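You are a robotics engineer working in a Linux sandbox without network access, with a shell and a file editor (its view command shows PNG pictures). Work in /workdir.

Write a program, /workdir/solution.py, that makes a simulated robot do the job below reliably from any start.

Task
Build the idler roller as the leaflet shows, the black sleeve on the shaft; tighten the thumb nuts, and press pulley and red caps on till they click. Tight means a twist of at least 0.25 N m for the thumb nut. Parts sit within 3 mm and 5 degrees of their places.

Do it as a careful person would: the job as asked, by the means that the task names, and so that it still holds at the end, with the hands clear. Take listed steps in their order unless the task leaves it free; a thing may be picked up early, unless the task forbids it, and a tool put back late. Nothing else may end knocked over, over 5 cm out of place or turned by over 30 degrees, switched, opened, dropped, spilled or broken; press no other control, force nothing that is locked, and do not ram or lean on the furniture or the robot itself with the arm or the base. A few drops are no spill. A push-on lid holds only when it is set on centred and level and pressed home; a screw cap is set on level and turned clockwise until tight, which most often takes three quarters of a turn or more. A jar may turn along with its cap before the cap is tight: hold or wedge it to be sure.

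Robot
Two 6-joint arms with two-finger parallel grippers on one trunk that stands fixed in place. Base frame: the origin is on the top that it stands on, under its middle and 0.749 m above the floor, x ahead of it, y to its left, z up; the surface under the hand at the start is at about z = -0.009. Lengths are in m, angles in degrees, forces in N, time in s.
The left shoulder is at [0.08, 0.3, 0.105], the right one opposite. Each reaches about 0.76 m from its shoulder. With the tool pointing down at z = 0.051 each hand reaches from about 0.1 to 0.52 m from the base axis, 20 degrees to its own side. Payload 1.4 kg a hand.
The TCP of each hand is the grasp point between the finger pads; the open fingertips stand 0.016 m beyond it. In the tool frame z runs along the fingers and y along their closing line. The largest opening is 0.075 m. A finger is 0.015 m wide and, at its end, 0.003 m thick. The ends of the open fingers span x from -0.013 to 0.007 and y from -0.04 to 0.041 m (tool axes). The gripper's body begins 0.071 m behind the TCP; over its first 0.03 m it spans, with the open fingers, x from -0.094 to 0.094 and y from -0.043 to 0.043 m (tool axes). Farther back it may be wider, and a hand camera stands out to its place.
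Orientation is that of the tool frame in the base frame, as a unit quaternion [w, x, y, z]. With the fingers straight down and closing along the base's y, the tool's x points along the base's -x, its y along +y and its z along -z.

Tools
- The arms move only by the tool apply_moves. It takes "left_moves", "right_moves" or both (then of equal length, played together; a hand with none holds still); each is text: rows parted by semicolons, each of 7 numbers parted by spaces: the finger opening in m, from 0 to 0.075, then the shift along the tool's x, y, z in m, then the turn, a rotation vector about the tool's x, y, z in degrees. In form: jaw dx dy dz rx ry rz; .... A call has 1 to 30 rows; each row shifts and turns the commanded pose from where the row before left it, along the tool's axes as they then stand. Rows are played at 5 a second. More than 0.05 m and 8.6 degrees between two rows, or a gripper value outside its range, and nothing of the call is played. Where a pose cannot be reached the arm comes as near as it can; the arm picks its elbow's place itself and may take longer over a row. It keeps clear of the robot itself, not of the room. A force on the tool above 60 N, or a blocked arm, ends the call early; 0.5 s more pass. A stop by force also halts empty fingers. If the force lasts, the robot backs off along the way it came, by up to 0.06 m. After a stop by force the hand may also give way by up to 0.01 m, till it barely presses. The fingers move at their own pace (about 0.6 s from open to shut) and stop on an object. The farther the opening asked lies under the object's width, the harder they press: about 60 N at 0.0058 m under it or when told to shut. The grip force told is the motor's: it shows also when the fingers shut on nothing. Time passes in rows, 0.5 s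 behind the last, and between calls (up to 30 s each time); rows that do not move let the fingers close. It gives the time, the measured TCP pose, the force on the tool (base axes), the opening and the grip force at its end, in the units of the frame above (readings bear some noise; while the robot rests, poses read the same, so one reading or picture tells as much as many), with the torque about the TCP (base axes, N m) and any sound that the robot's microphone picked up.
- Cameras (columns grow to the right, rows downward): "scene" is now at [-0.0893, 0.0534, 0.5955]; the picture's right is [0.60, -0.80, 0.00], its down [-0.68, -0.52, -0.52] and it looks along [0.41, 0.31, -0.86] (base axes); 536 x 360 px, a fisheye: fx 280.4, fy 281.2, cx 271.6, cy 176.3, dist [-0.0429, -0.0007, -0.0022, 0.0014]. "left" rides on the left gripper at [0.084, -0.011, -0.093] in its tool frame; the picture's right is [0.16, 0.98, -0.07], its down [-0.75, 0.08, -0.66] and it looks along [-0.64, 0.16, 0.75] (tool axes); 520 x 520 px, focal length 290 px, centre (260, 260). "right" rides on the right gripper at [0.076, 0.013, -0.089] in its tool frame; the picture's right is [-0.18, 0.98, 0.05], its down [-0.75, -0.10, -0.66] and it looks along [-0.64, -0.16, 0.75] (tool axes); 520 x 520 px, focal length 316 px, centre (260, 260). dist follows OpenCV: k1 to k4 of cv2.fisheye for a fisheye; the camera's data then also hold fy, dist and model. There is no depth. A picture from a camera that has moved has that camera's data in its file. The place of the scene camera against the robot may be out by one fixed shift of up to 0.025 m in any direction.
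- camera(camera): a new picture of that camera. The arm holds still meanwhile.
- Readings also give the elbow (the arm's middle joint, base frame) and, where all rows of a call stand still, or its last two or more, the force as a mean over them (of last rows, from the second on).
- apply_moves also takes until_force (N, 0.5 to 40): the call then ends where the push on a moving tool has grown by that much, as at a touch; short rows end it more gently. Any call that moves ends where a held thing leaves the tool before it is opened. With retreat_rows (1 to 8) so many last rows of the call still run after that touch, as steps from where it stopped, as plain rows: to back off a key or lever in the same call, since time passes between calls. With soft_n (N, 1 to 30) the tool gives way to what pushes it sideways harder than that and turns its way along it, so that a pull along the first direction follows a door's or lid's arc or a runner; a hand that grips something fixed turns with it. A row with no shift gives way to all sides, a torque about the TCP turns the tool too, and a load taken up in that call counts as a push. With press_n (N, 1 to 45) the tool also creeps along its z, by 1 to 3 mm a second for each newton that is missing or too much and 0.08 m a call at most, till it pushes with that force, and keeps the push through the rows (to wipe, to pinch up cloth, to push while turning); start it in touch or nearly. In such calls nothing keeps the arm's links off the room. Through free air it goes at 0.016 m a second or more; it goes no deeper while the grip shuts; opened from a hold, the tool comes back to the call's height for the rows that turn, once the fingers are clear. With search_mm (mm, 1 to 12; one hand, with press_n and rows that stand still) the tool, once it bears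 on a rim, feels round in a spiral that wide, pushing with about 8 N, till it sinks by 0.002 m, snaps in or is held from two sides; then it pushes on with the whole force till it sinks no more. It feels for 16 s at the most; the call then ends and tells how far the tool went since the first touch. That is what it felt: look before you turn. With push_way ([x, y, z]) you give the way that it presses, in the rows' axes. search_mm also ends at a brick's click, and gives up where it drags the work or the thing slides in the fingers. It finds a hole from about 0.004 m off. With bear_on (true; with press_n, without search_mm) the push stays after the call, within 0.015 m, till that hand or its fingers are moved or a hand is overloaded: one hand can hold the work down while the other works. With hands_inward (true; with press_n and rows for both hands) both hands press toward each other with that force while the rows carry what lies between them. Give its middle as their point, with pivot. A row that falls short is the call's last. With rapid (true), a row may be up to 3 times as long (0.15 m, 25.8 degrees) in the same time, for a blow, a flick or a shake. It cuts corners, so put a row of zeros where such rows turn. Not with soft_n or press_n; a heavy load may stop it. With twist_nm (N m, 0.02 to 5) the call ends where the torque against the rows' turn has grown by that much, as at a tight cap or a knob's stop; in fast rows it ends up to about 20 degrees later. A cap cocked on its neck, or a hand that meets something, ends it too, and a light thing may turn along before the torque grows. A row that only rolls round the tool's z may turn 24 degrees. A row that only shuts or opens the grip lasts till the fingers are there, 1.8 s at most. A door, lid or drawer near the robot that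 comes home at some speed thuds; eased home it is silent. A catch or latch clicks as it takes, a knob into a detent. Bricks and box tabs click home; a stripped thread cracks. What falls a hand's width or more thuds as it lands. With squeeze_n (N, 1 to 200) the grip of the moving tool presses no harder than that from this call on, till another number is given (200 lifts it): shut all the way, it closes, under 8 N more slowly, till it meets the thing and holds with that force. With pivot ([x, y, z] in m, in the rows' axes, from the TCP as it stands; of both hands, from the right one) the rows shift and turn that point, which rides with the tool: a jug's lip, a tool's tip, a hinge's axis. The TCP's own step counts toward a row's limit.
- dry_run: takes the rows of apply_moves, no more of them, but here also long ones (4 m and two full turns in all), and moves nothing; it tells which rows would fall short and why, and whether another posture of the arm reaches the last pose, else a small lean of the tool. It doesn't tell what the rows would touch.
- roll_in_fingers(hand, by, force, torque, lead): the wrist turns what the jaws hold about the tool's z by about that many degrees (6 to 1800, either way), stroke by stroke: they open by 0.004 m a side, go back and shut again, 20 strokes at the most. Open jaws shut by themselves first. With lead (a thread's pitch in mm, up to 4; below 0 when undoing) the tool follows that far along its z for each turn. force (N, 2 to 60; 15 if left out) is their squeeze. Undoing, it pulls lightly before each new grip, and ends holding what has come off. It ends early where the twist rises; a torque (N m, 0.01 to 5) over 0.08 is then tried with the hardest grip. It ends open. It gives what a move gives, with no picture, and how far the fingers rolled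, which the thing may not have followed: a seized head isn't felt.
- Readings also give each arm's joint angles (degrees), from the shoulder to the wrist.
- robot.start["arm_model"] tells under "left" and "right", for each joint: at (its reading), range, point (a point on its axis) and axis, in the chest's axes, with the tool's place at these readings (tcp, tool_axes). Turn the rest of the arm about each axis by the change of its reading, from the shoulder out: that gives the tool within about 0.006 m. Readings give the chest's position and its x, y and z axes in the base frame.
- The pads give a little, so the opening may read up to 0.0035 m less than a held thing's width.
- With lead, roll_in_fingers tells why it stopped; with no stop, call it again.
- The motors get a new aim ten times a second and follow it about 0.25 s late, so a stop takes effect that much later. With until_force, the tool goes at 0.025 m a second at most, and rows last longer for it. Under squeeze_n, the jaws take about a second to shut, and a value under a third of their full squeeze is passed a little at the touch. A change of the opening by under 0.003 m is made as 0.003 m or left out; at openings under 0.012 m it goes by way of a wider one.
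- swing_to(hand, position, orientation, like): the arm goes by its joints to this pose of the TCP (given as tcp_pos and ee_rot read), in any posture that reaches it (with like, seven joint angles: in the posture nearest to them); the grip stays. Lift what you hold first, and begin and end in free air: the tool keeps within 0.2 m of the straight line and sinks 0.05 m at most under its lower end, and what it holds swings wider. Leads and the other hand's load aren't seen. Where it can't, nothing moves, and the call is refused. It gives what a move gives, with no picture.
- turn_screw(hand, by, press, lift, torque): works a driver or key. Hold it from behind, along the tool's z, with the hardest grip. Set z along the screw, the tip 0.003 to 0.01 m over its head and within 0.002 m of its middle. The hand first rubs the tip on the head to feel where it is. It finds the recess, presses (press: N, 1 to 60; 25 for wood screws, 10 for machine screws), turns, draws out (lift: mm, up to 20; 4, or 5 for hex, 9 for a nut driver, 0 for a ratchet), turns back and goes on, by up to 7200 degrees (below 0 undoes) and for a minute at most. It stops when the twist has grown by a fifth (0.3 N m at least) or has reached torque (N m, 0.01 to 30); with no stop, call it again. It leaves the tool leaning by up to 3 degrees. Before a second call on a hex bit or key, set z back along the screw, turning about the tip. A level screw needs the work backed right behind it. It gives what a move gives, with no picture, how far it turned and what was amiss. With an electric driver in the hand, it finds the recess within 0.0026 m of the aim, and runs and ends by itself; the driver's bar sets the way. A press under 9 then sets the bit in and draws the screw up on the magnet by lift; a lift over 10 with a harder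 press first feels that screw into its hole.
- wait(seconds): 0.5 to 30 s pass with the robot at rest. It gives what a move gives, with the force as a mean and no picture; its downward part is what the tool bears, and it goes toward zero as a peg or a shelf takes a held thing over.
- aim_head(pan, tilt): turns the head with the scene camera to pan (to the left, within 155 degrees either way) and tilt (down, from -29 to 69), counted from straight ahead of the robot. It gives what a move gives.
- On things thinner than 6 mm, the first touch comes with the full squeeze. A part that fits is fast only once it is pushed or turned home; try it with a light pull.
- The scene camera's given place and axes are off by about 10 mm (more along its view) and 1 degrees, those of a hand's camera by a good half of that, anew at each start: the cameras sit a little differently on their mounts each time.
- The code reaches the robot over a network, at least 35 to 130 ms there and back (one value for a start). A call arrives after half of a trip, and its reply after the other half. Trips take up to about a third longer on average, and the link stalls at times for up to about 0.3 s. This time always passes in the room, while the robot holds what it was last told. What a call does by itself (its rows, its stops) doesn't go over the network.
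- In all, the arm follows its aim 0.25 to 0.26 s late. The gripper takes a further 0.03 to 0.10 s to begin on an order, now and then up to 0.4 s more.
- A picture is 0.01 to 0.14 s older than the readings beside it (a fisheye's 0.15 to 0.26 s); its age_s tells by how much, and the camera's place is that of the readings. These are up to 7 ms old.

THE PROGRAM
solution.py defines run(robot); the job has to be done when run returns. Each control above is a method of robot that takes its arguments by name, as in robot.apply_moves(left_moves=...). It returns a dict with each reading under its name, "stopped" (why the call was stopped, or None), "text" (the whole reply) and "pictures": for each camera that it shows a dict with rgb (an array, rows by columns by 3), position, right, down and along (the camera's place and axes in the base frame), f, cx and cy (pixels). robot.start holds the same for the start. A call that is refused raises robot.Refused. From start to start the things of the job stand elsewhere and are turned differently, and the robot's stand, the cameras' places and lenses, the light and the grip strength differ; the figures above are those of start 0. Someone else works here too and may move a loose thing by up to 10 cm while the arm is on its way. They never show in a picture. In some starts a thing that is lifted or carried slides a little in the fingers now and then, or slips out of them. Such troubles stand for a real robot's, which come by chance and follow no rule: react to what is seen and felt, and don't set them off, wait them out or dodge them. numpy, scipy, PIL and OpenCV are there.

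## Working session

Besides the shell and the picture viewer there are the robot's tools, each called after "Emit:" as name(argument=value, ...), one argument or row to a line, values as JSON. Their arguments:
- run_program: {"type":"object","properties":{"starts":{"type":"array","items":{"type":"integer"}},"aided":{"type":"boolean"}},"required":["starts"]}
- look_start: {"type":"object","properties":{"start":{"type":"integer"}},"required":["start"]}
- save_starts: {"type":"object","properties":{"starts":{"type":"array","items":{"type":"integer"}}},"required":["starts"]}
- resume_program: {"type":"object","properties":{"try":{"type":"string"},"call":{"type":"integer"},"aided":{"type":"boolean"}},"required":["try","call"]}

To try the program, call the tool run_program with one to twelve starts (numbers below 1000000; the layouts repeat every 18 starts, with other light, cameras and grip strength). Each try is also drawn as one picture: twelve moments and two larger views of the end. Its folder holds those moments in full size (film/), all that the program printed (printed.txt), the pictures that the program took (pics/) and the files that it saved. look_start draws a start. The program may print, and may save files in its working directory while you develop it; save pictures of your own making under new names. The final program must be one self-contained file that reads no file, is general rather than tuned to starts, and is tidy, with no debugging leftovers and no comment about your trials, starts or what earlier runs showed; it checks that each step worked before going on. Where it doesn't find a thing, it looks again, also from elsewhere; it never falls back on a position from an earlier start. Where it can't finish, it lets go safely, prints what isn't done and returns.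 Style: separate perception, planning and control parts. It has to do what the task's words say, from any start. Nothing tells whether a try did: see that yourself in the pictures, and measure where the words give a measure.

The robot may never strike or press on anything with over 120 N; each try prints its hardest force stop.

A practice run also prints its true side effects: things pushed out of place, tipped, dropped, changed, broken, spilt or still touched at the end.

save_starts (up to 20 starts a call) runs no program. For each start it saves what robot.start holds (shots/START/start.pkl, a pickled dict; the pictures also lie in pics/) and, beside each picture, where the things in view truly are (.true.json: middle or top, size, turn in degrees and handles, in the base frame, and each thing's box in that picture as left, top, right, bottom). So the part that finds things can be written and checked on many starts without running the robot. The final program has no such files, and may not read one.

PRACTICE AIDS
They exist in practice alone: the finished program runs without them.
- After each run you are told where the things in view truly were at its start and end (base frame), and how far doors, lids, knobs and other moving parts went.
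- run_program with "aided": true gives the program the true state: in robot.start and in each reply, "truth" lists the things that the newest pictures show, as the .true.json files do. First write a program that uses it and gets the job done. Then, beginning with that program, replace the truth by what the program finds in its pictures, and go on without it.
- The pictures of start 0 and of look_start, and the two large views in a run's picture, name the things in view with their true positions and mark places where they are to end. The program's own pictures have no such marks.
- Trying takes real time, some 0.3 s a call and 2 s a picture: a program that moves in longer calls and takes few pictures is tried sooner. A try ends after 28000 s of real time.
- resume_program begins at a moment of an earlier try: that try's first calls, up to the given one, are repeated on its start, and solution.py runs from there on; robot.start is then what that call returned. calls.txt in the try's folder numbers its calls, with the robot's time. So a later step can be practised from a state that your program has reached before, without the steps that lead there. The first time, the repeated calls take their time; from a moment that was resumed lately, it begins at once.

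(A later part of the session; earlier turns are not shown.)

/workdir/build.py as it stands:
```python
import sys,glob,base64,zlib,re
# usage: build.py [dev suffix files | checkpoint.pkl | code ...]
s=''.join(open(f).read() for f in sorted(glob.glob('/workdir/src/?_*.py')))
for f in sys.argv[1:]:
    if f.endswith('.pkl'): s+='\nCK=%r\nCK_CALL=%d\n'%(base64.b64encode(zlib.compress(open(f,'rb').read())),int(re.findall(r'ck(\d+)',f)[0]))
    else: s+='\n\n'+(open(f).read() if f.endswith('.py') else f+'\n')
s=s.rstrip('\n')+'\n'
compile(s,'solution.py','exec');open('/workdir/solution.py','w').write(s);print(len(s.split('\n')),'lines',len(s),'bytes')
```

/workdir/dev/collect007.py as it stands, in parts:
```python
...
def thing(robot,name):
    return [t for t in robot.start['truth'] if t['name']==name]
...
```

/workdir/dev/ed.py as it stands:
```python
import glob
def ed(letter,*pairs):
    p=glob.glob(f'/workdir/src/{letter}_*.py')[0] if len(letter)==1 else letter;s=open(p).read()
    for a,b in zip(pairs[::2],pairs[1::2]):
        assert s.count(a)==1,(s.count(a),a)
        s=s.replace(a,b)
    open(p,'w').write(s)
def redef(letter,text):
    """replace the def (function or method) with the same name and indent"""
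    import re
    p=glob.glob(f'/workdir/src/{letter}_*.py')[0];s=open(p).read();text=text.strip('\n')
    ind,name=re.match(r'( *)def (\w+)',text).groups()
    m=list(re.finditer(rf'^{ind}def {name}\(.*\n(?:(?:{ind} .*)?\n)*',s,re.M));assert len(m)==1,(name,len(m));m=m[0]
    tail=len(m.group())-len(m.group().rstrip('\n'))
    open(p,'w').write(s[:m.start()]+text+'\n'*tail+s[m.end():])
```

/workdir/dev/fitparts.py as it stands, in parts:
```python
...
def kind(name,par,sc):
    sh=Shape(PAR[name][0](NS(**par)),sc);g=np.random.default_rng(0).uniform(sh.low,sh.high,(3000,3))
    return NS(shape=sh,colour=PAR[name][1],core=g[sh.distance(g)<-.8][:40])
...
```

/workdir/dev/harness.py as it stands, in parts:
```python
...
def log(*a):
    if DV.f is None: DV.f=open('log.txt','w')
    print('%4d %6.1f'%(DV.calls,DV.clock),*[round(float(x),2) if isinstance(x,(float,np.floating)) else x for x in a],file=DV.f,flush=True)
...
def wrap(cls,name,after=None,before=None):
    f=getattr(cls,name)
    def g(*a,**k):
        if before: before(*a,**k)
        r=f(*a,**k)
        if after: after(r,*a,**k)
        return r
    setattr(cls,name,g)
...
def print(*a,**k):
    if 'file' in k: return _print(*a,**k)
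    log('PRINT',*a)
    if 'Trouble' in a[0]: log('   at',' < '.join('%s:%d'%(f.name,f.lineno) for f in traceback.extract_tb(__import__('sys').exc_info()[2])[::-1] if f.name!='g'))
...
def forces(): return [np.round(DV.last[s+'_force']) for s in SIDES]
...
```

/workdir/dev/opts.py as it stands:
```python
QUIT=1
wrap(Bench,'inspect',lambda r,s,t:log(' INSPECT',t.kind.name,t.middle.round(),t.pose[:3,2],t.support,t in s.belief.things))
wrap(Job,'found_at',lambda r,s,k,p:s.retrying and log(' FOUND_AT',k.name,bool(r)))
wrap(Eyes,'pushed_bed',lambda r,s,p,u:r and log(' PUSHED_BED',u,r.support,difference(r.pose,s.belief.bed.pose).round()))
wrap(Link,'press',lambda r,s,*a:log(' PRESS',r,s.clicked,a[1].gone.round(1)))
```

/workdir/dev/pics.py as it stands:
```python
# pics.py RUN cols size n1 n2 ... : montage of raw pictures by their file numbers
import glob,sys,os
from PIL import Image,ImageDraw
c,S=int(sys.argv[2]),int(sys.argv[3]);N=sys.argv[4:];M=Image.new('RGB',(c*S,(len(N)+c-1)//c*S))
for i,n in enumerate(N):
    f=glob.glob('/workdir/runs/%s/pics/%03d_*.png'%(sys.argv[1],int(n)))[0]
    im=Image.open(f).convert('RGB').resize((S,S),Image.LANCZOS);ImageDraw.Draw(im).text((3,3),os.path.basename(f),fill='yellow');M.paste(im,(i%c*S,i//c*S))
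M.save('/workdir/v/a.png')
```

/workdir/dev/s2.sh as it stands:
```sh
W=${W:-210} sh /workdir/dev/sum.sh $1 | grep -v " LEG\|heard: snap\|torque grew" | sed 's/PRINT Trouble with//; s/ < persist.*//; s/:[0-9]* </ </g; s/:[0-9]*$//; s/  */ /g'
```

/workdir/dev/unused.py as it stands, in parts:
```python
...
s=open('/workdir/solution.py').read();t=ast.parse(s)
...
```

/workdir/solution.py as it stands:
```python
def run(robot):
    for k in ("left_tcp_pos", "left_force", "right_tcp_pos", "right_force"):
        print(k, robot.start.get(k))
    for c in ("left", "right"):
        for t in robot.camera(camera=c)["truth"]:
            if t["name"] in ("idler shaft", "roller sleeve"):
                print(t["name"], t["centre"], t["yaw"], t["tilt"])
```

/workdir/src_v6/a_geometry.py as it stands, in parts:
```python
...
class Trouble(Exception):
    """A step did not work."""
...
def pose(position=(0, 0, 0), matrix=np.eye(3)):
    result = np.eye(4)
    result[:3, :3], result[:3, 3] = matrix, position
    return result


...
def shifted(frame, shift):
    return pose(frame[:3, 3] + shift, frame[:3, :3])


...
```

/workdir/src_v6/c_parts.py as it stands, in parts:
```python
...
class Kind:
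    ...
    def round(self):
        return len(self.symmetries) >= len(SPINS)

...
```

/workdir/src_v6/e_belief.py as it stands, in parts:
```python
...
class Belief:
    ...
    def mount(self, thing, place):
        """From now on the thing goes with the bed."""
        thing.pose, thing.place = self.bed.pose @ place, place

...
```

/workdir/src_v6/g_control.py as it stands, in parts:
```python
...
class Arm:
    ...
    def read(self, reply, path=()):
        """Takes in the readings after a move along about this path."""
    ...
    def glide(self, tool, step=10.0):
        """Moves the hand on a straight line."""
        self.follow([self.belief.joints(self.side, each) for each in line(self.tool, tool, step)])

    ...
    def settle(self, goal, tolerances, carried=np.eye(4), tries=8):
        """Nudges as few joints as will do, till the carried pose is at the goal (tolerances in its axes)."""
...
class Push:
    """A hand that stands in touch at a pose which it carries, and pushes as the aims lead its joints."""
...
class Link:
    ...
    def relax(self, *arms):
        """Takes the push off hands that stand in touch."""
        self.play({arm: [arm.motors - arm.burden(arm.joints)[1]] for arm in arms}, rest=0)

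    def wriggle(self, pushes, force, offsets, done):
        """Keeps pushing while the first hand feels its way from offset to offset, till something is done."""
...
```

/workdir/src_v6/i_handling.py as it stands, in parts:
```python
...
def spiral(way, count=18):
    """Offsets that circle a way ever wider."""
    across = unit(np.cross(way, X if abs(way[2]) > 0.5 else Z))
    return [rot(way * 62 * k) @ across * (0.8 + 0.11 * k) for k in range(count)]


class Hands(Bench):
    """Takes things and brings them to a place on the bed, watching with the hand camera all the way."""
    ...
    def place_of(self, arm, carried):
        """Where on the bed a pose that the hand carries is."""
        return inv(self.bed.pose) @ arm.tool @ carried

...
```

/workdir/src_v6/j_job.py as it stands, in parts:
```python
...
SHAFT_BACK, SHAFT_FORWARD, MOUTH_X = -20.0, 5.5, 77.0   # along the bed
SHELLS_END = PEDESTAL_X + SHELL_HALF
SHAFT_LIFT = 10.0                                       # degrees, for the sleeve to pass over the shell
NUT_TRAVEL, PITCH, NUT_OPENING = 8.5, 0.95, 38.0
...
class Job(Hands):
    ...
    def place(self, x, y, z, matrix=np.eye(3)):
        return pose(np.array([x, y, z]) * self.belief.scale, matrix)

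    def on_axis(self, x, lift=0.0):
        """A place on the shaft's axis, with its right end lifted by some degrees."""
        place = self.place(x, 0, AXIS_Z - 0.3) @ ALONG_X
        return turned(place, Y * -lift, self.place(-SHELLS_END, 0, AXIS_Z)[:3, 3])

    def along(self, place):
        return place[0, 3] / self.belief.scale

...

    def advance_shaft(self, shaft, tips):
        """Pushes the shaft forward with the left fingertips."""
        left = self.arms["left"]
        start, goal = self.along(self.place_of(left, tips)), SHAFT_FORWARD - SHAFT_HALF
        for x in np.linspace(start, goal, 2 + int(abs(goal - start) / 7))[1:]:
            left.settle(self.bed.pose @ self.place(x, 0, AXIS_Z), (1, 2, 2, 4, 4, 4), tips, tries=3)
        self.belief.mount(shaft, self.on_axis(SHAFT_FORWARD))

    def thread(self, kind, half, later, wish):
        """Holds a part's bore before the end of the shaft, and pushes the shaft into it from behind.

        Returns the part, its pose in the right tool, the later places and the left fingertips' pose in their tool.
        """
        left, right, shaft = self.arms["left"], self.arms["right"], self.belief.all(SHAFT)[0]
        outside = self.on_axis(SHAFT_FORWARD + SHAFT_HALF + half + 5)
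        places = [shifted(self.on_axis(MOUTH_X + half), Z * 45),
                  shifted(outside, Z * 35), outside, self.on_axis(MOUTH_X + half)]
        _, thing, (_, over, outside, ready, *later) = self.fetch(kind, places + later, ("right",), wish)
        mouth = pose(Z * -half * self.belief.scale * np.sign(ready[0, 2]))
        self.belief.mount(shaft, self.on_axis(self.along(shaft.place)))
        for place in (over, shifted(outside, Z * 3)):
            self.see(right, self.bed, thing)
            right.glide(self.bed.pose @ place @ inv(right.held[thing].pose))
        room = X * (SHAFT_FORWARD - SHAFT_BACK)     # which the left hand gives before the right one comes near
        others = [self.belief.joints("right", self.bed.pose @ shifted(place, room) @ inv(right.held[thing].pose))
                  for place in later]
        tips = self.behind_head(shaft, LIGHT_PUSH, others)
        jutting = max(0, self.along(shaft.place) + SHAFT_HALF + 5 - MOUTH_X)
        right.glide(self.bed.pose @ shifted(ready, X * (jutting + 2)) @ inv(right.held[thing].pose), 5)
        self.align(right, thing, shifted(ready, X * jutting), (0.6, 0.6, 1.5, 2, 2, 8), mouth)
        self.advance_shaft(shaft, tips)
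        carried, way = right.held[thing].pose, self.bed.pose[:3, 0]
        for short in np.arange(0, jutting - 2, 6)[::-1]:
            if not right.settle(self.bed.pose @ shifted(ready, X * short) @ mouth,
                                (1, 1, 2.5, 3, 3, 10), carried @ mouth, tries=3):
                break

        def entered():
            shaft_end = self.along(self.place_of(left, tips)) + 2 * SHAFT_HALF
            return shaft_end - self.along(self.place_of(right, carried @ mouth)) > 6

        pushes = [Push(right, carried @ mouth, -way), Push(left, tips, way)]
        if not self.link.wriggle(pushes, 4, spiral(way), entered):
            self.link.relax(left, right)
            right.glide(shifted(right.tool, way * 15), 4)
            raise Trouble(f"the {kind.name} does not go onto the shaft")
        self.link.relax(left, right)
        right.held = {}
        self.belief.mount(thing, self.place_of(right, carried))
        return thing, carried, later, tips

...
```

```bash
cd /workdir && cat > /tmp/e4.py <<'EOF'
exec(open('/workdir/dev/ed.py').read())
redef('j','''
    def advance_shaft(self, shaft, tips):
        """Pushes the shaft forward with the left fingertips, or till something holds it back."""
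        left = self.arms["left"]
        start = self.along(self.place_of(left, tips))
        for x in np.linspace(start, HEAD_FORWARD, 2 + int(abs(HEAD_FORWARD - start) / 7))[1:]:
            left.settle(self.bed.pose @ self.place(x, 0, AXIS_Z), (1, 2, 2, 4, 4, 4), tips, tries=3)
            if self.along(self.place_of(left, tips)) < x - 3.5:
                break
        self.belief.mount(shaft, self.on_axis(SHAFT_FORWARD))

    def enter(self, shaft, tips, mouth):
        """Whether the shaft, backed by the left fingertips, finds its way into a mouth that the right hand carries.

        Fingertips that were held back, or have crept over the shaft's head meanwhile, begin their push anew.
        """
        def entered():
            shaft_end = self.along(self.place_of(left, tips)) + 2 * SHAFT_HALF
            return shaft_end - self.along(self.place_of(right, mouth)) > 6

        left, right, way = self.arms["left"], self.arms["right"], self.bed.pose[:3, 0]
        for _ in range(3):
            inside = self.link.wriggle([Push(right, mouth, -way), Push(left, tips, way)], 4, spiral(way), entered)
            self.link.relax(left, right)
            if not inside or gap(self.place_of(left, tips), self.on_axis(HEAD_FORWARD))[0] < 4.5:
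                break
            left.glide(shifted(left.tool, -way * 20))
            self.advance_shaft(shaft, tips)
        return inside
''')
ed('j','''                break

        def entered():
            shaft_end = self.along(self.place_of(left, tips)) + 2 * SHAFT_HALF
            return shaft_end - self.along(self.place_of(right, carried @ mouth)) > 6

        pushes = [Push(right, carried @ mouth, -way), Push(left, tips, way)]
        if not self.link.wriggle(pushes, 4, spiral(way), entered):
            self.link.relax(left, right)
            right.glide(shifted(right.tool, way * 15), 4)
            raise Trouble(f"the {kind.name} does not go onto the shaft")
        self.link.relax(left, right)
''','''                break
        if not self.enter(shaft, tips, carried @ mouth):
            right.glide(shifted(right.tool, self.bed.pose[:3, 0] * 15), 4)
            raise Trouble(f"the {kind.name} does not go onto the shaft")
''','''        carried, way = right.held[thing].pose, self.bed.pose[:3, 0]
        for short''','''        carried = right.held[thing].pose
        for short''',
'''        left, right, shaft = self.arms["left"], self.arms["right"], self.belief.all(SHAFT)[0]
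        outside =''','''        right, shaft = self.arms["right"], self.belief.all(SHAFT)[0]
        outside =''',
'''SHELLS_END = PEDESTAL_X + SHELL_HALF
''','''HEAD_FORWARD, SHELLS_END = SHAFT_FORWARD - SHAFT_HALF, PEDESTAL_X + SHELL_HALF
''')
EOF
python /tmp/e4.py && python dev/wrap.py w; cat > dev/misalign.py <<'EOF'
_al=Hands.align
def al(s,arm,thing,place,tol,*a):
    if thing.kind in (SLEEVE,PULLEY) and not s.retrying:
        d=rot(X*float(s.bed.pose[0,3]*977+(thing.kind is PULLEY)*120))@Y*1.7;log('  MISALIGN',d);place=shifted(place,d)
    return _al(s,arm,thing,place,tol,*a)
Hands.align=al
wrap(Job,'advance_shaft',lambda r,s,shaft,tips:log('  ADVANCE',(s.place_of(s.arms['left'],tips)-s.on_axis(HEAD_FORWARD))[:3,3].round(1),*forces()))
wrap(Job,'enter',lambda r,s,shaft,tips,m:log('  ENTER',r,(s.place_of(s.arms['left'],tips)-s.on_axis(HEAD_FORWARD))[:3,3].round(1)))
EOF
python build.py && python dev/unused.py; python build.py dev/harness.py dev/opts.py dev/misalign.py "STOP=8" "ATTEMPTS=4"
```

```text
3057 lines 155531 bytes
def run
3215 lines 165361 bytes
```

Emit:
run_program(
  starts=[144,120,109,124,125,111],
  aided=true,
)

```text
start 144: the program ran to its end; ended at 1022 s after 711 calls; force stops 0; side effects: none; picture: runs/070_start144/film.png
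truly, at the start (base frame, m): bearing bed middle [0.358, 0.183, 0.019], turned -113.0 degrees; bearing shell middle [0.345, 0.482, 0.001], turned 80.0 degrees; bearing shell middle [0.32, 0.425, 0.001], turned -7.0 degrees; bearing shell middle [0.344, 0.379, 0.001], turned 172.0 degrees; idler shaft middle [0.486, 0.431, 0.009], turned -10.0 degrees; roller sleeve middle [0.429, 0.487, 0.013], turned -10.0 degrees; bearing cap middle [0.365, -0.065, 0.006], turned -115.0 degrees; bearing cap middle [0.339, -0.131, 0.006], turned -81.0 degrees; belt pulley middle [0.41, 0.386, 0.013], turned -10.0 degrees; thumb nut middle [0.259, -0.026, 0.004], turned -122.0 degrees; thumb nut middle [0.241, -0.085, 0.004], turned 10.0 degrees; nipple cap middle [0.333, -0.218, 0.001], turned 136.0 degrees; thumb nut middle [0.219, -0.14, 0.004], turned -173.0 degrees; thumb nut middle [0.184, -0.203, 0.004], turned -82.0 degrees; idler shaft tray middle [0.407, 0.443, 0.002], turned -100.0 degrees; idler cap tray middle [0.286, -0.131, -0.003], turned -105.0 degrees
truly, at the end (base frame, m): bearing bed middle [0.358, 0.183, 0.019], turned -113.0 degrees; bearing shell middle [0.379, 0.231, 0.017], turned 67.0 degrees; bearing shell middle [0.338, 0.134, 0.031], turned -113.0 degrees; bearing shell middle [0.379, 0.231, 0.031], turned -112.0 degrees; idler shaft middle [0.356, 0.178, 0.024], turned -23.0 degrees; roller sleeve middle [0.358, 0.181, 0.023], turned 157.0 degrees; bearing cap middle [0.365, -0.065, 0.006], turned -115.0 degrees; bearing cap middle [0.339, -0.131, 0.006], turned -81.0 degrees; belt pulley middle [0.328, 0.111, 0.024], turned -23.0 degrees; thumb nut middle [0.259, -0.026, 0.004], turned -122.0 degrees; thumb nut middle [0.241, -0.085, 0.004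], turned 10.0 degrees; thumb nut middle [0.219, -0.14, 0.004], turned -173.0 degrees; thumb nut middle [0.184, -0.203, 0.004], turned -82.0 degrees; idler shaft tray middle [0.406, 0.444, 0.002], turned -100.0 degrees; idler roller leaflet middle [0.621, 0.136, 0.123], turned -103.0 degrees; idler cap tray middle [0.286, -0.131, -0.003], turned -105.0 degrees

start 120: the program ran to its end; ended at 845 s after 541 calls; force stops 0; side effects: the hand isn't clear of idler bed; picture: runs/070_start120/film.png
truly, at the start (base frame, m): bearing bed middle [0.243, -0.221, 0.025], turned -107.0 degrees; bearing shell middle [0.168, 0.14, 0.008], turned 84.0 degrees; bearing shell middle [0.195, 0.088, 0.007], turned 94.0 degrees; bearing shell middle [0.177, 0.04, 0.008], turned 67.0 degrees; bearing shell middle [0.22, -0.016, 0.008], turned -173.0 degrees; idler shaft middle [0.343, 0.072, 0.015], turned 4.0 degrees; roller sleeve middle [0.274, 0.113, 0.019], turned 4.0 degrees; bearing cap middle [0.274, -0.434, 0.012], turned 80.0 degrees; belt pulley middle [0.28, 0.011, 0.019], turned 4.0 degrees; thumb nut middle [0.178, -0.527, 0.01], turned 162.0 degrees; thumb nut middle [0.147, -0.614, 0.01], turned -49.0 degrees; idler roller leaflet middle [0.505, -0.395, 0.13], turned -94.0 degrees; idler shaft tray middle [0.264, 0.066, 0.008], turned -86.0 degrees; idler cap tray middle [0.23, -0.522, 0.003], turned -99.0 degrees
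truly, at the end (base frame, m): bearing bed middle [0.242, -0.222, 0.025], turned -107.0 degrees; bearing shell middle [0.258, -0.172, 0.023], turned 73.0 degrees; bearing shell middle [0.227, -0.272, 0.037], turned 73.0 degrees; bearing shell middle [0.258, -0.172, 0.037], turned -107.0 degrees; idler shaft middle [0.241, -0.227, 0.03], turned 162.0 degrees; roller sleeve middle [0.242, -0.223, 0.029], turned 163.0 degrees; bearing cap middle [0.274, -0.434, 0.012], turned 80.0 degrees; bearing cap middle [0.301, -0.502, 0.012], turned 169.0 degrees; belt pulley middle [0.219, -0.296, 0.03], turned 163.0 degrees; thumb nut middle [0.147, -0.614, 0.01], turned -49.0 degrees; idler shaft tray middle [0.264, 0.066, 0.008], turned -86.0 degrees; idler roller leaflet middle [0.505, -0.395, 0.13], turned -94.0 degrees; idler cap tray middle [0.23, -0.522, 0.003], turned -99.0 degrees

start 109: the program ran to its end; ended at 733 s after 488 calls; force stops 0; side effects: the hand isn't clear of idler bed; picture: runs/070_start109/film.png
truly, at the start (base frame, m): bearing bed middle [0.316, 0.326, 0.021], turned 106.0 degrees; bearing shell middle [0.116, 0.632, 0.002], turned 108.0 degrees; bearing shell middle [0.134, 0.576, 0.002], turned 108.0 degrees; bearing shell middle [0.134, 0.529, 0.002], turned -150.0 degrees; bearing shell middle [0.181, 0.473, 0.002], turned -113.0 degrees; idler shaft middle [0.292, 0.597, 0.01], turned 18.0 degrees; roller sleeve middle [0.21, 0.623, 0.015], turned 18.0 degrees; bearing cap middle [0.345, 0.04, 0.007], turned -100.0 degrees; bearing cap middle [0.377, -0.06, 0.007], turned 120.0 degrees; belt pulley middle [0.243, 0.517, 0.015], turned 18.0 degrees; nipple cap middle [0.376, -0.14, 0.001], turned 142.0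 degrees; thumb nut middle [0.261, 0.014, 0.005], turned 112.0 degrees; thumb nut middle [0.284, -0.032, 0.005], turned -132.0 degrees; thumb nut middle [0.292, -0.098, 0.005], turned -164.0 degrees; thumb nut middle [0.296, -0.142, 0.005], turned -115.0 degrees; idler roller leaflet middle [0.558, 0.267, 0.123], turned -81.0 degrees
truly, at the end (base frame, m): bearing bed middle [0.316, 0.326, 0.021], turned 106.0 degrees; bearing shell middle [0.301, 0.38, 0.019], turned 106.0 degrees; bearing shell middle [0.332, 0.271, 0.034], turned 106.0 degrees; bearing shell middle [0.3, 0.38, 0.034], turned 106.0 degrees; idler shaft middle [0.318, 0.32, 0.026], turned -164.0 degrees; roller sleeve middle [0.317, 0.324, 0.026], turned -164.0 degrees; bearing cap middle [0.345, 0.04, 0.007], turned -100.0 degrees; bearing cap middle [0.377, -0.06, 0.007], turned 120.0 degrees; belt pulley middle [0.34, 0.246, 0.026], turned 16.0 degrees; nipple cap middle [0.376, -0.14, 0.001], turned 142.0 degrees; thumb nut middle [0.261, 0.014, 0.005], turned 112.0 degrees; thumb nut middle [0.284, -0.032, 0.005], turned -132.0 degrees; thumb nut middle [0.292, -0.098, 0.005], turned -164.0 degrees; thumb nut middle [0.296, -0.142, 0.005], turned -115.0 degrees; idler shaft tray middle [0.209, 0.572, 0.003], turned -73.0 degrees; idler roller leaflet middle [0.558, 0.267, 0.123], turned -81.0 degrees

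start 124: the program ran to its end; ended at 839 s after 613 calls; force stops 0; side effects: none; picture: runs/070_start124/film.png
truly, at the start (base frame, m): bearing bed middle [0.384, 0.113, 0.026], turned -148.0 degrees; bearing shell middle [0.596, 0.433, 0.007], turned 47.0 degrees; bearing shell middle [0.556, 0.391, 0.007], turned 47.0 degrees; bearing shell middle [0.519, 0.324, 0.007], turned 110.0 degrees; bearing shell middle [0.465, 0.307, 0.007], turned -31.0 degrees; idler shaft middle [0.651, 0.265, 0.015], turned -43.0 degrees; roller sleeve middle [0.633, 0.347, 0.02], turned -43.0 degrees; bearing cap middle [0.248, -0.085, 0.012], turned 68.0 degrees; bearing cap middle [0.22, -0.14, 0.012], turned -128.0 degrees; belt pulley middle [0.558, 0.269, 0.02], turned -43.0 degrees; thumb nut middle [0.193, -0.029, 0.01], turned 19.0 degrees; thumb nut middle [0.169, -0.056, 0.01], turned 64.0 degrees; thumb nut middle [0.124, -0.105, 0.01], turned -65.0 degrees; thumb nut middle [0.079, -0.165, 0.01], turned -35.0 degrees; idler shaft tray middle [0.589, 0.321, 0.008], turned -133.0 degrees; idler cap tray middle [0.185, -0.119, 0.003], turned -129.0 degrees
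truly, at the end (base frame, m): bearing bed middle [0.384, 0.112, 0.026], turned -148.0 degrees; bearing shell middle [0.431, 0.142, 0.038], turned -148.0 degrees; bearing shell middle [0.431, 0.142, 0.023], turned -148.0 degrees; bearing shell middle [0.337, 0.083, 0.038], turned -148.0 degrees; idler shaft middle [0.379, 0.11, 0.03], turned 122.0 degrees; roller sleeve middle [0.383, 0.112, 0.03], turned 122.0 degrees; bearing cap middle [0.248, -0.085, 0.012], turned 68.0 degrees; bearing cap middle [0.22, -0.14, 0.012], turned -128.0 degrees; belt pulley middle [0.315, 0.069, 0.03], turned 122.0 degrees; nipple cap middle [0.191, -0.169, 0.006], turned 98.0 degrees; thumb nut middle [0.193, -0.029, 0.01], turned 19.0 degrees; thumb nut middle [0.169, -0.056, 0.01], turned 64.0 degrees; nipple cap middle [0.195, -0.198, 0.006], turned -44.0 degrees; thumb nut middle [0.124, -0.105, 0.01], turned -65.0 degrees; thumb nut middle [0.079, -0.165, 0.01], turned -35.0 degrees; idler shaft tray middle [0.59, 0.321, 0.008], turned -133.0 degrees

start 125: the program ran to its end; ended at 776 s after 571 calls; force stops 0; side effects: none; picture: runs/070_start125/film.png
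truly, at the start (base frame, m): bearing bed middle [0.347, 0.16, 0.028], turned -108.0 degrees; bearing shell middle [0.456, 0.59, 0.008], turned 74.0 degrees; bearing shell middle [0.439, 0.533, 0.008], turned 74.0 degrees; bearing shell middle [0.419, 0.473, 0.009], turned 121.0 degrees; bearing shell middle [0.419, 0.422, 0.009], turned -69.0 degrees; idler shaft middle [0.585, 0.461, 0.016], turned -16.0 degrees; roller sleeve middle [0.531, 0.529, 0.021], turned 164.0 degrees; bearing cap middle [0.25, -0.069, 0.013], turned -145.0 degrees; bearing cap middle [0.215, -0.108, 0.013], turned 29.0 degrees; belt pulley middle [0.498, 0.421, 0.021], turned -16.0 degrees; nipple cap middle [0.157, -0.159, 0.007], turned -112.0 degrees; thumb nut middle [0.166, 0.012, 0.011], turned 56.0 degrees; thumb nut middle [0.15, -0.022, 0.011], turned 139.0 degrees; thumb nut middle [0.102, -0.066, 0.011], turned -151.0 degrees; thumb nut middle [0.092, -0.131, 0.011], turned 176.0 degrees; idler cap tray middle [0.173, -0.086, 0.003], turned -123.0 degrees
truly, at the end (base frame, m): bearing bed middle [0.346, 0.157, 0.028], turned -108.0 degrees; bearing shell middle [0.329, 0.102, 0.025], turned 72.0 degrees; bearing shell middle [0.329, 0.103, 0.041], turned 73.0 degrees; bearing shell middle [0.363, 0.212, 0.041], turned -108.0 degrees; idler shaft middle [0.345, 0.152, 0.033], turned 162.0 degrees; roller sleeve middle [0.346, 0.156, 0.032], turned -18.0 degrees; bearing cap middle [0.25, -0.069, 0.013], turned -145.0 degrees; bearing cap middle [0.215, -0.108, 0.013], turned 29.0 degrees; belt pulley middle [0.321, 0.077, 0.033], turned 162.0 degrees; nipple cap middle [0.157, -0.159, 0.007], turned -112.0 degrees; thumb nut middle [0.166, 0.012, 0.011], turned 56.0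 degrees; thumb nut middle [0.15, -0.022, 0.011], turned 139.0 degrees; nipple cap middle [0.228, -0.181, 0.007], turned -104.0 degrees; thumb nut middle [0.102, -0.066, 0.011], turned -151.0 degrees; thumb nut middle [0.092, -0.131, 0.011], turned 176.0 degrees; idler cap tray middle [0.173, -0.086, 0.003], turned -123.0 degrees

start 111: the program ran to its end; ended at 936 s after 641 calls; force stops 0; side effects: none; picture: runs/070_start111/film.png
truly, at the start (base frame, m): bearing bed middle [0.276, 0.097, 0.026], turned -83.0 degrees; bearing shell middle [0.227, 0.342, 0.009], turned -143.0 degrees; bearing shell middle [0.236, 0.299, 0.009], turned 33.0 degrees; idler shaft middle [0.374, 0.372, 0.016], turned -3.0 degrees; roller sleeve middle [0.312, 0.421, 0.021], turned 177.0 degrees; bearing cap middle [0.357, -0.149, 0.014], turned -35.0 degrees; bearing cap middle [0.365, -0.218, 0.014], turned 114.0 degrees; belt pulley middle [0.304, 0.319, 0.021], turned -3.0 degrees; nipple cap middle [0.351, -0.29, 0.009], turned -134.0 degrees; thumb nut middle [0.241, -0.15, 0.012], turned -171.0 degrees; thumb nut middle [0.261, -0.209, 0.012], turned -86.0 degrees; nipple cap middle [0.429, -0.268, 0.009], turned 6.0 degrees; thumb nut middle [0.269, -0.272, 0.012], turned -3.0 degrees; thumb nut middle [0.254, -0.35, 0.012], turned -164.0 degrees; idler cap tray middle [0.324, -0.246, 0.006], turned -81.0 degrees; idler shaft tray middle [0.295, 0.375, 0.01], turned -93.0 degrees
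truly, at the end (base frame, m): bearing bed middle [0.276, 0.095, 0.026], turned -83.0 degrees; bearing shell middle [0.269, 0.148, 0.024], turned 97.0 degrees; bearing shell middle [0.283, 0.043, 0.024], turned 97.0 degrees; bearing shell middle [0.282, 0.043, 0.038], turned 97.0 degrees; bearing shell middle [0.269, 0.147, 0.039], turned 97.0 degrees; idler shaft middle [0.276, 0.092, 0.031], turned -173.0 degrees; roller sleeve middle [0.276, 0.096, 0.031], turned 7.0 degrees; bearing cap middle [0.357, -0.149, 0.014], turned -35.0 degrees; bearing cap middle [0.365, -0.218, 0.014], turned 114.0 degrees; belt pulley middle [0.286, 0.021, 0.031], turned 7.0 degrees; thumb nut middle [0.241, -0.15, 0.012], turned -171.0 degrees; thumb nut middle [0.261, -0.209, 0.012], turned -86.0 degrees; thumb nut middle [0.269, -0.272, 0.012], turned -3.0 degrees; thumb nut middle [0.254, -0.35, 0.012], turned -164.0 degrees; idler shaft tray middle [0.295, 0.375, 0.01], turned -93.0 degrees; idler roller leaflet middle [0.568, 0.094, 0.131], turned -86.0 degrees
```

```bash
cd /workdir; for d in runs/070*; do echo $d; grep "ADVANCE\|ENTER\|PRINT\|CRASH\|STEP [45]" $d/log.txt | sed 's/^ *\([0-9]*\) *[0-9.]* */\1 /; s/\] \[.*//; s/  */ /g; s/ADVANCE/A/; s/PRINT Trouble with//; s/== STEP//' | cut -c1-90 | tr '\n' ';'; echo; done; cat runs/066_start142/printed.txt | head -1; ls runs/066_start142/pics/*.png | xargs -n1 basename | sed 's/.png//; s/_left/l/; s/_right/r/' | sort -n | head -42 | tr '\n' ' '
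```

```text
runs/070_start109
171  4 the sleeve;242 A [-12. 3.2 -4.2;252 A [-0.8 0.4 -0.3;253 ENTER True [-0.9 0.5 -0.4];281  5 the pulley;366 A [-0.8 -1.4 -0.5;367 ENTER True [-0.8 -1.3 -0.6];384 A [-1.1 0.7 -1.9;
runs/070_start111
172  4 the sleeve;243 A [-3. -0.2 -0.7;250 ENTER True [-1.4 -0.8 1.1];278  5 the pulley;354 A [-2.7 0. -2.5;358 ENTER True [-2.4 0.2 -2.3];378 A [-1. 2.3 -1.2;405  the right upper shell: a pose was out of reach.;501  the left upper shell: stopped in row 13 (left hand): the held thing left the tool; th;
runs/070_start120
230  4 the sleeve;244  the sleeve: stopped in row 5 (right hand): the held thing left the tool; the commande;332 A [-1.2 -0.9 -1.4;333 ENTER True [-1.3 -1.1 -1.3];366  5 the pulley;409 A [-0.2 -0. -0.8;410 ENTER True [-0.1 0.1 -0.7];433 A [-0.8 -0.2 -0.6;435  the pulley: a pose was out of reach.;463 A [-0.6 1.2 -0.6;
runs/070_start124
136  the left lower shell: the shell is not where it was.;225  4 the sleeve;299 A [-1.1 -1.2 0.9;311 ENTER True [-0.3 -1. 0.6];339  5 the pulley;417 A [-0.5 0.5 1.1;418 ENTER True [-0.8 0.6 0.7];441 A [-0.5 -0.4 -1. ;530  the left upper shell: stopped in row 7 (left hand): the held thing left the tool; the;
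runs/070_start125
186  4 the sleeve;261 A [-1.2 0.5 -1.4;262 ENTER True [-1.4 0.8 -1.3];290  5 the pulley;380 A [-3.8 -1.2 -4.1;400 A [-0.3 0.1 0.7;401 ENTER True [-0.5 0.5 0.7];420 A [-0.1 -0.6 -1. ;
runs/070_start144
193  4 the sleeve;233  the sleeve: stopped in row 6 (right hand): the held thing left the tool; the commande;277  the sleeve: stopped in row 5 (right hand): the held thing left the tool; the commande;389 A [-0.8 1.4 0.9;390 ENTER True [-0.8 1.5 1. ];418  5 the pulley;499 A [-9.2 3.7 -1.3;525 A [-3.6 -0.8 -1.2;526 ENTER True [-3.6 -0.8 -1.3];543 A [-0.7 -0.5 -1.5;663  the left upper shell: stopped in row 20 (left hand): the held thing left the tool; th;703  the left upper shell: stopped in row 12 (left hand): the held thing left the tool; th;
Trouble with finding the bed and the parts: the left camera does not find the bed.
000_scene 000l 000r 003l 005l 008l 013r 015r 017r 021_scene 023_scene 034l 037l 039l 044r 046r 048r 052_scene 054_scene 060l 063l 067l 071l 074l 082r 085r 089r 093r 096r 100r 104r 107r 111r 117l 121l 124l 128l 132l 136l 137l 139l 142l 
```

```bash
cd /workdir && rm -rf src_v7 && cp -r src src_v7 && python build.py && python dev/unused.py; awk 'length>120' solution.py | wc -l; cp solution.py solution_v7.py; python dev/pics.py 066_start146 3 420 480 490 556
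```

```text
3057 lines 155531 bytes
def run
0
```

View /workdir/v/a.png

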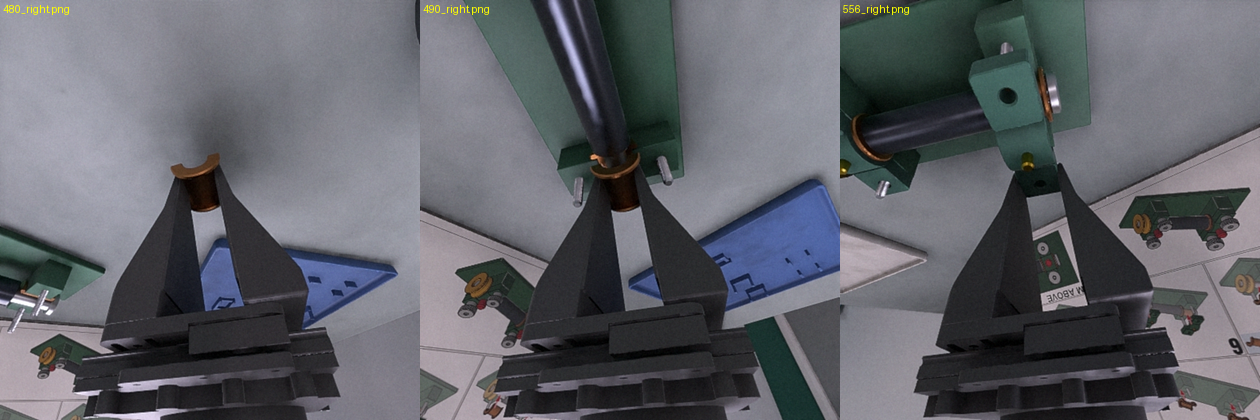

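```bash
cd /workdir && python dev/pics.py 066_start146 3 420 437 531 700
```

```text
(no output)
```

View /workdir/v/a.png

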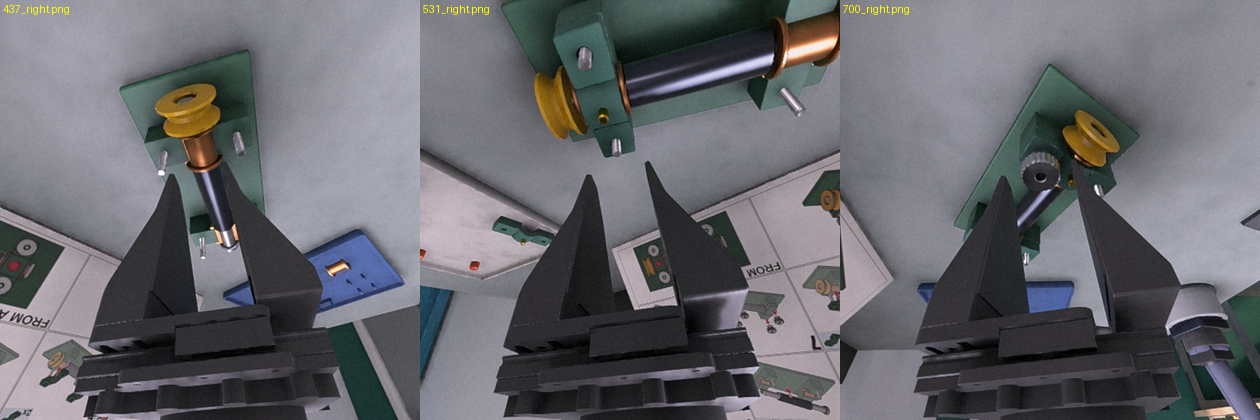

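```bash
cd /workdir && cmp solution.py solution_v7.py && wc -l solution.py && python -c "import ast;ast.parse(open('solution.py').read());print('ok')" && grep -n -i -E "truth|pickle|open\(|harness|debug" solution.py | head; ls runs | tail -30
```

```text
3056 solution.py
ok
062_start120
062_start122
062_start123
062_start124
062_start125
062_start138
063_start102
064_start102
065_start102
066_start140
066_start141
066_start142
066_start143
066_start144
066_start145
066_start146
066_start147
066_start148
066_start149
066_start155
066_start156
067_start144
068_start144
069_start144
070_start109
070_start111
070_start120
070_start124
070_start125
070_start144
```

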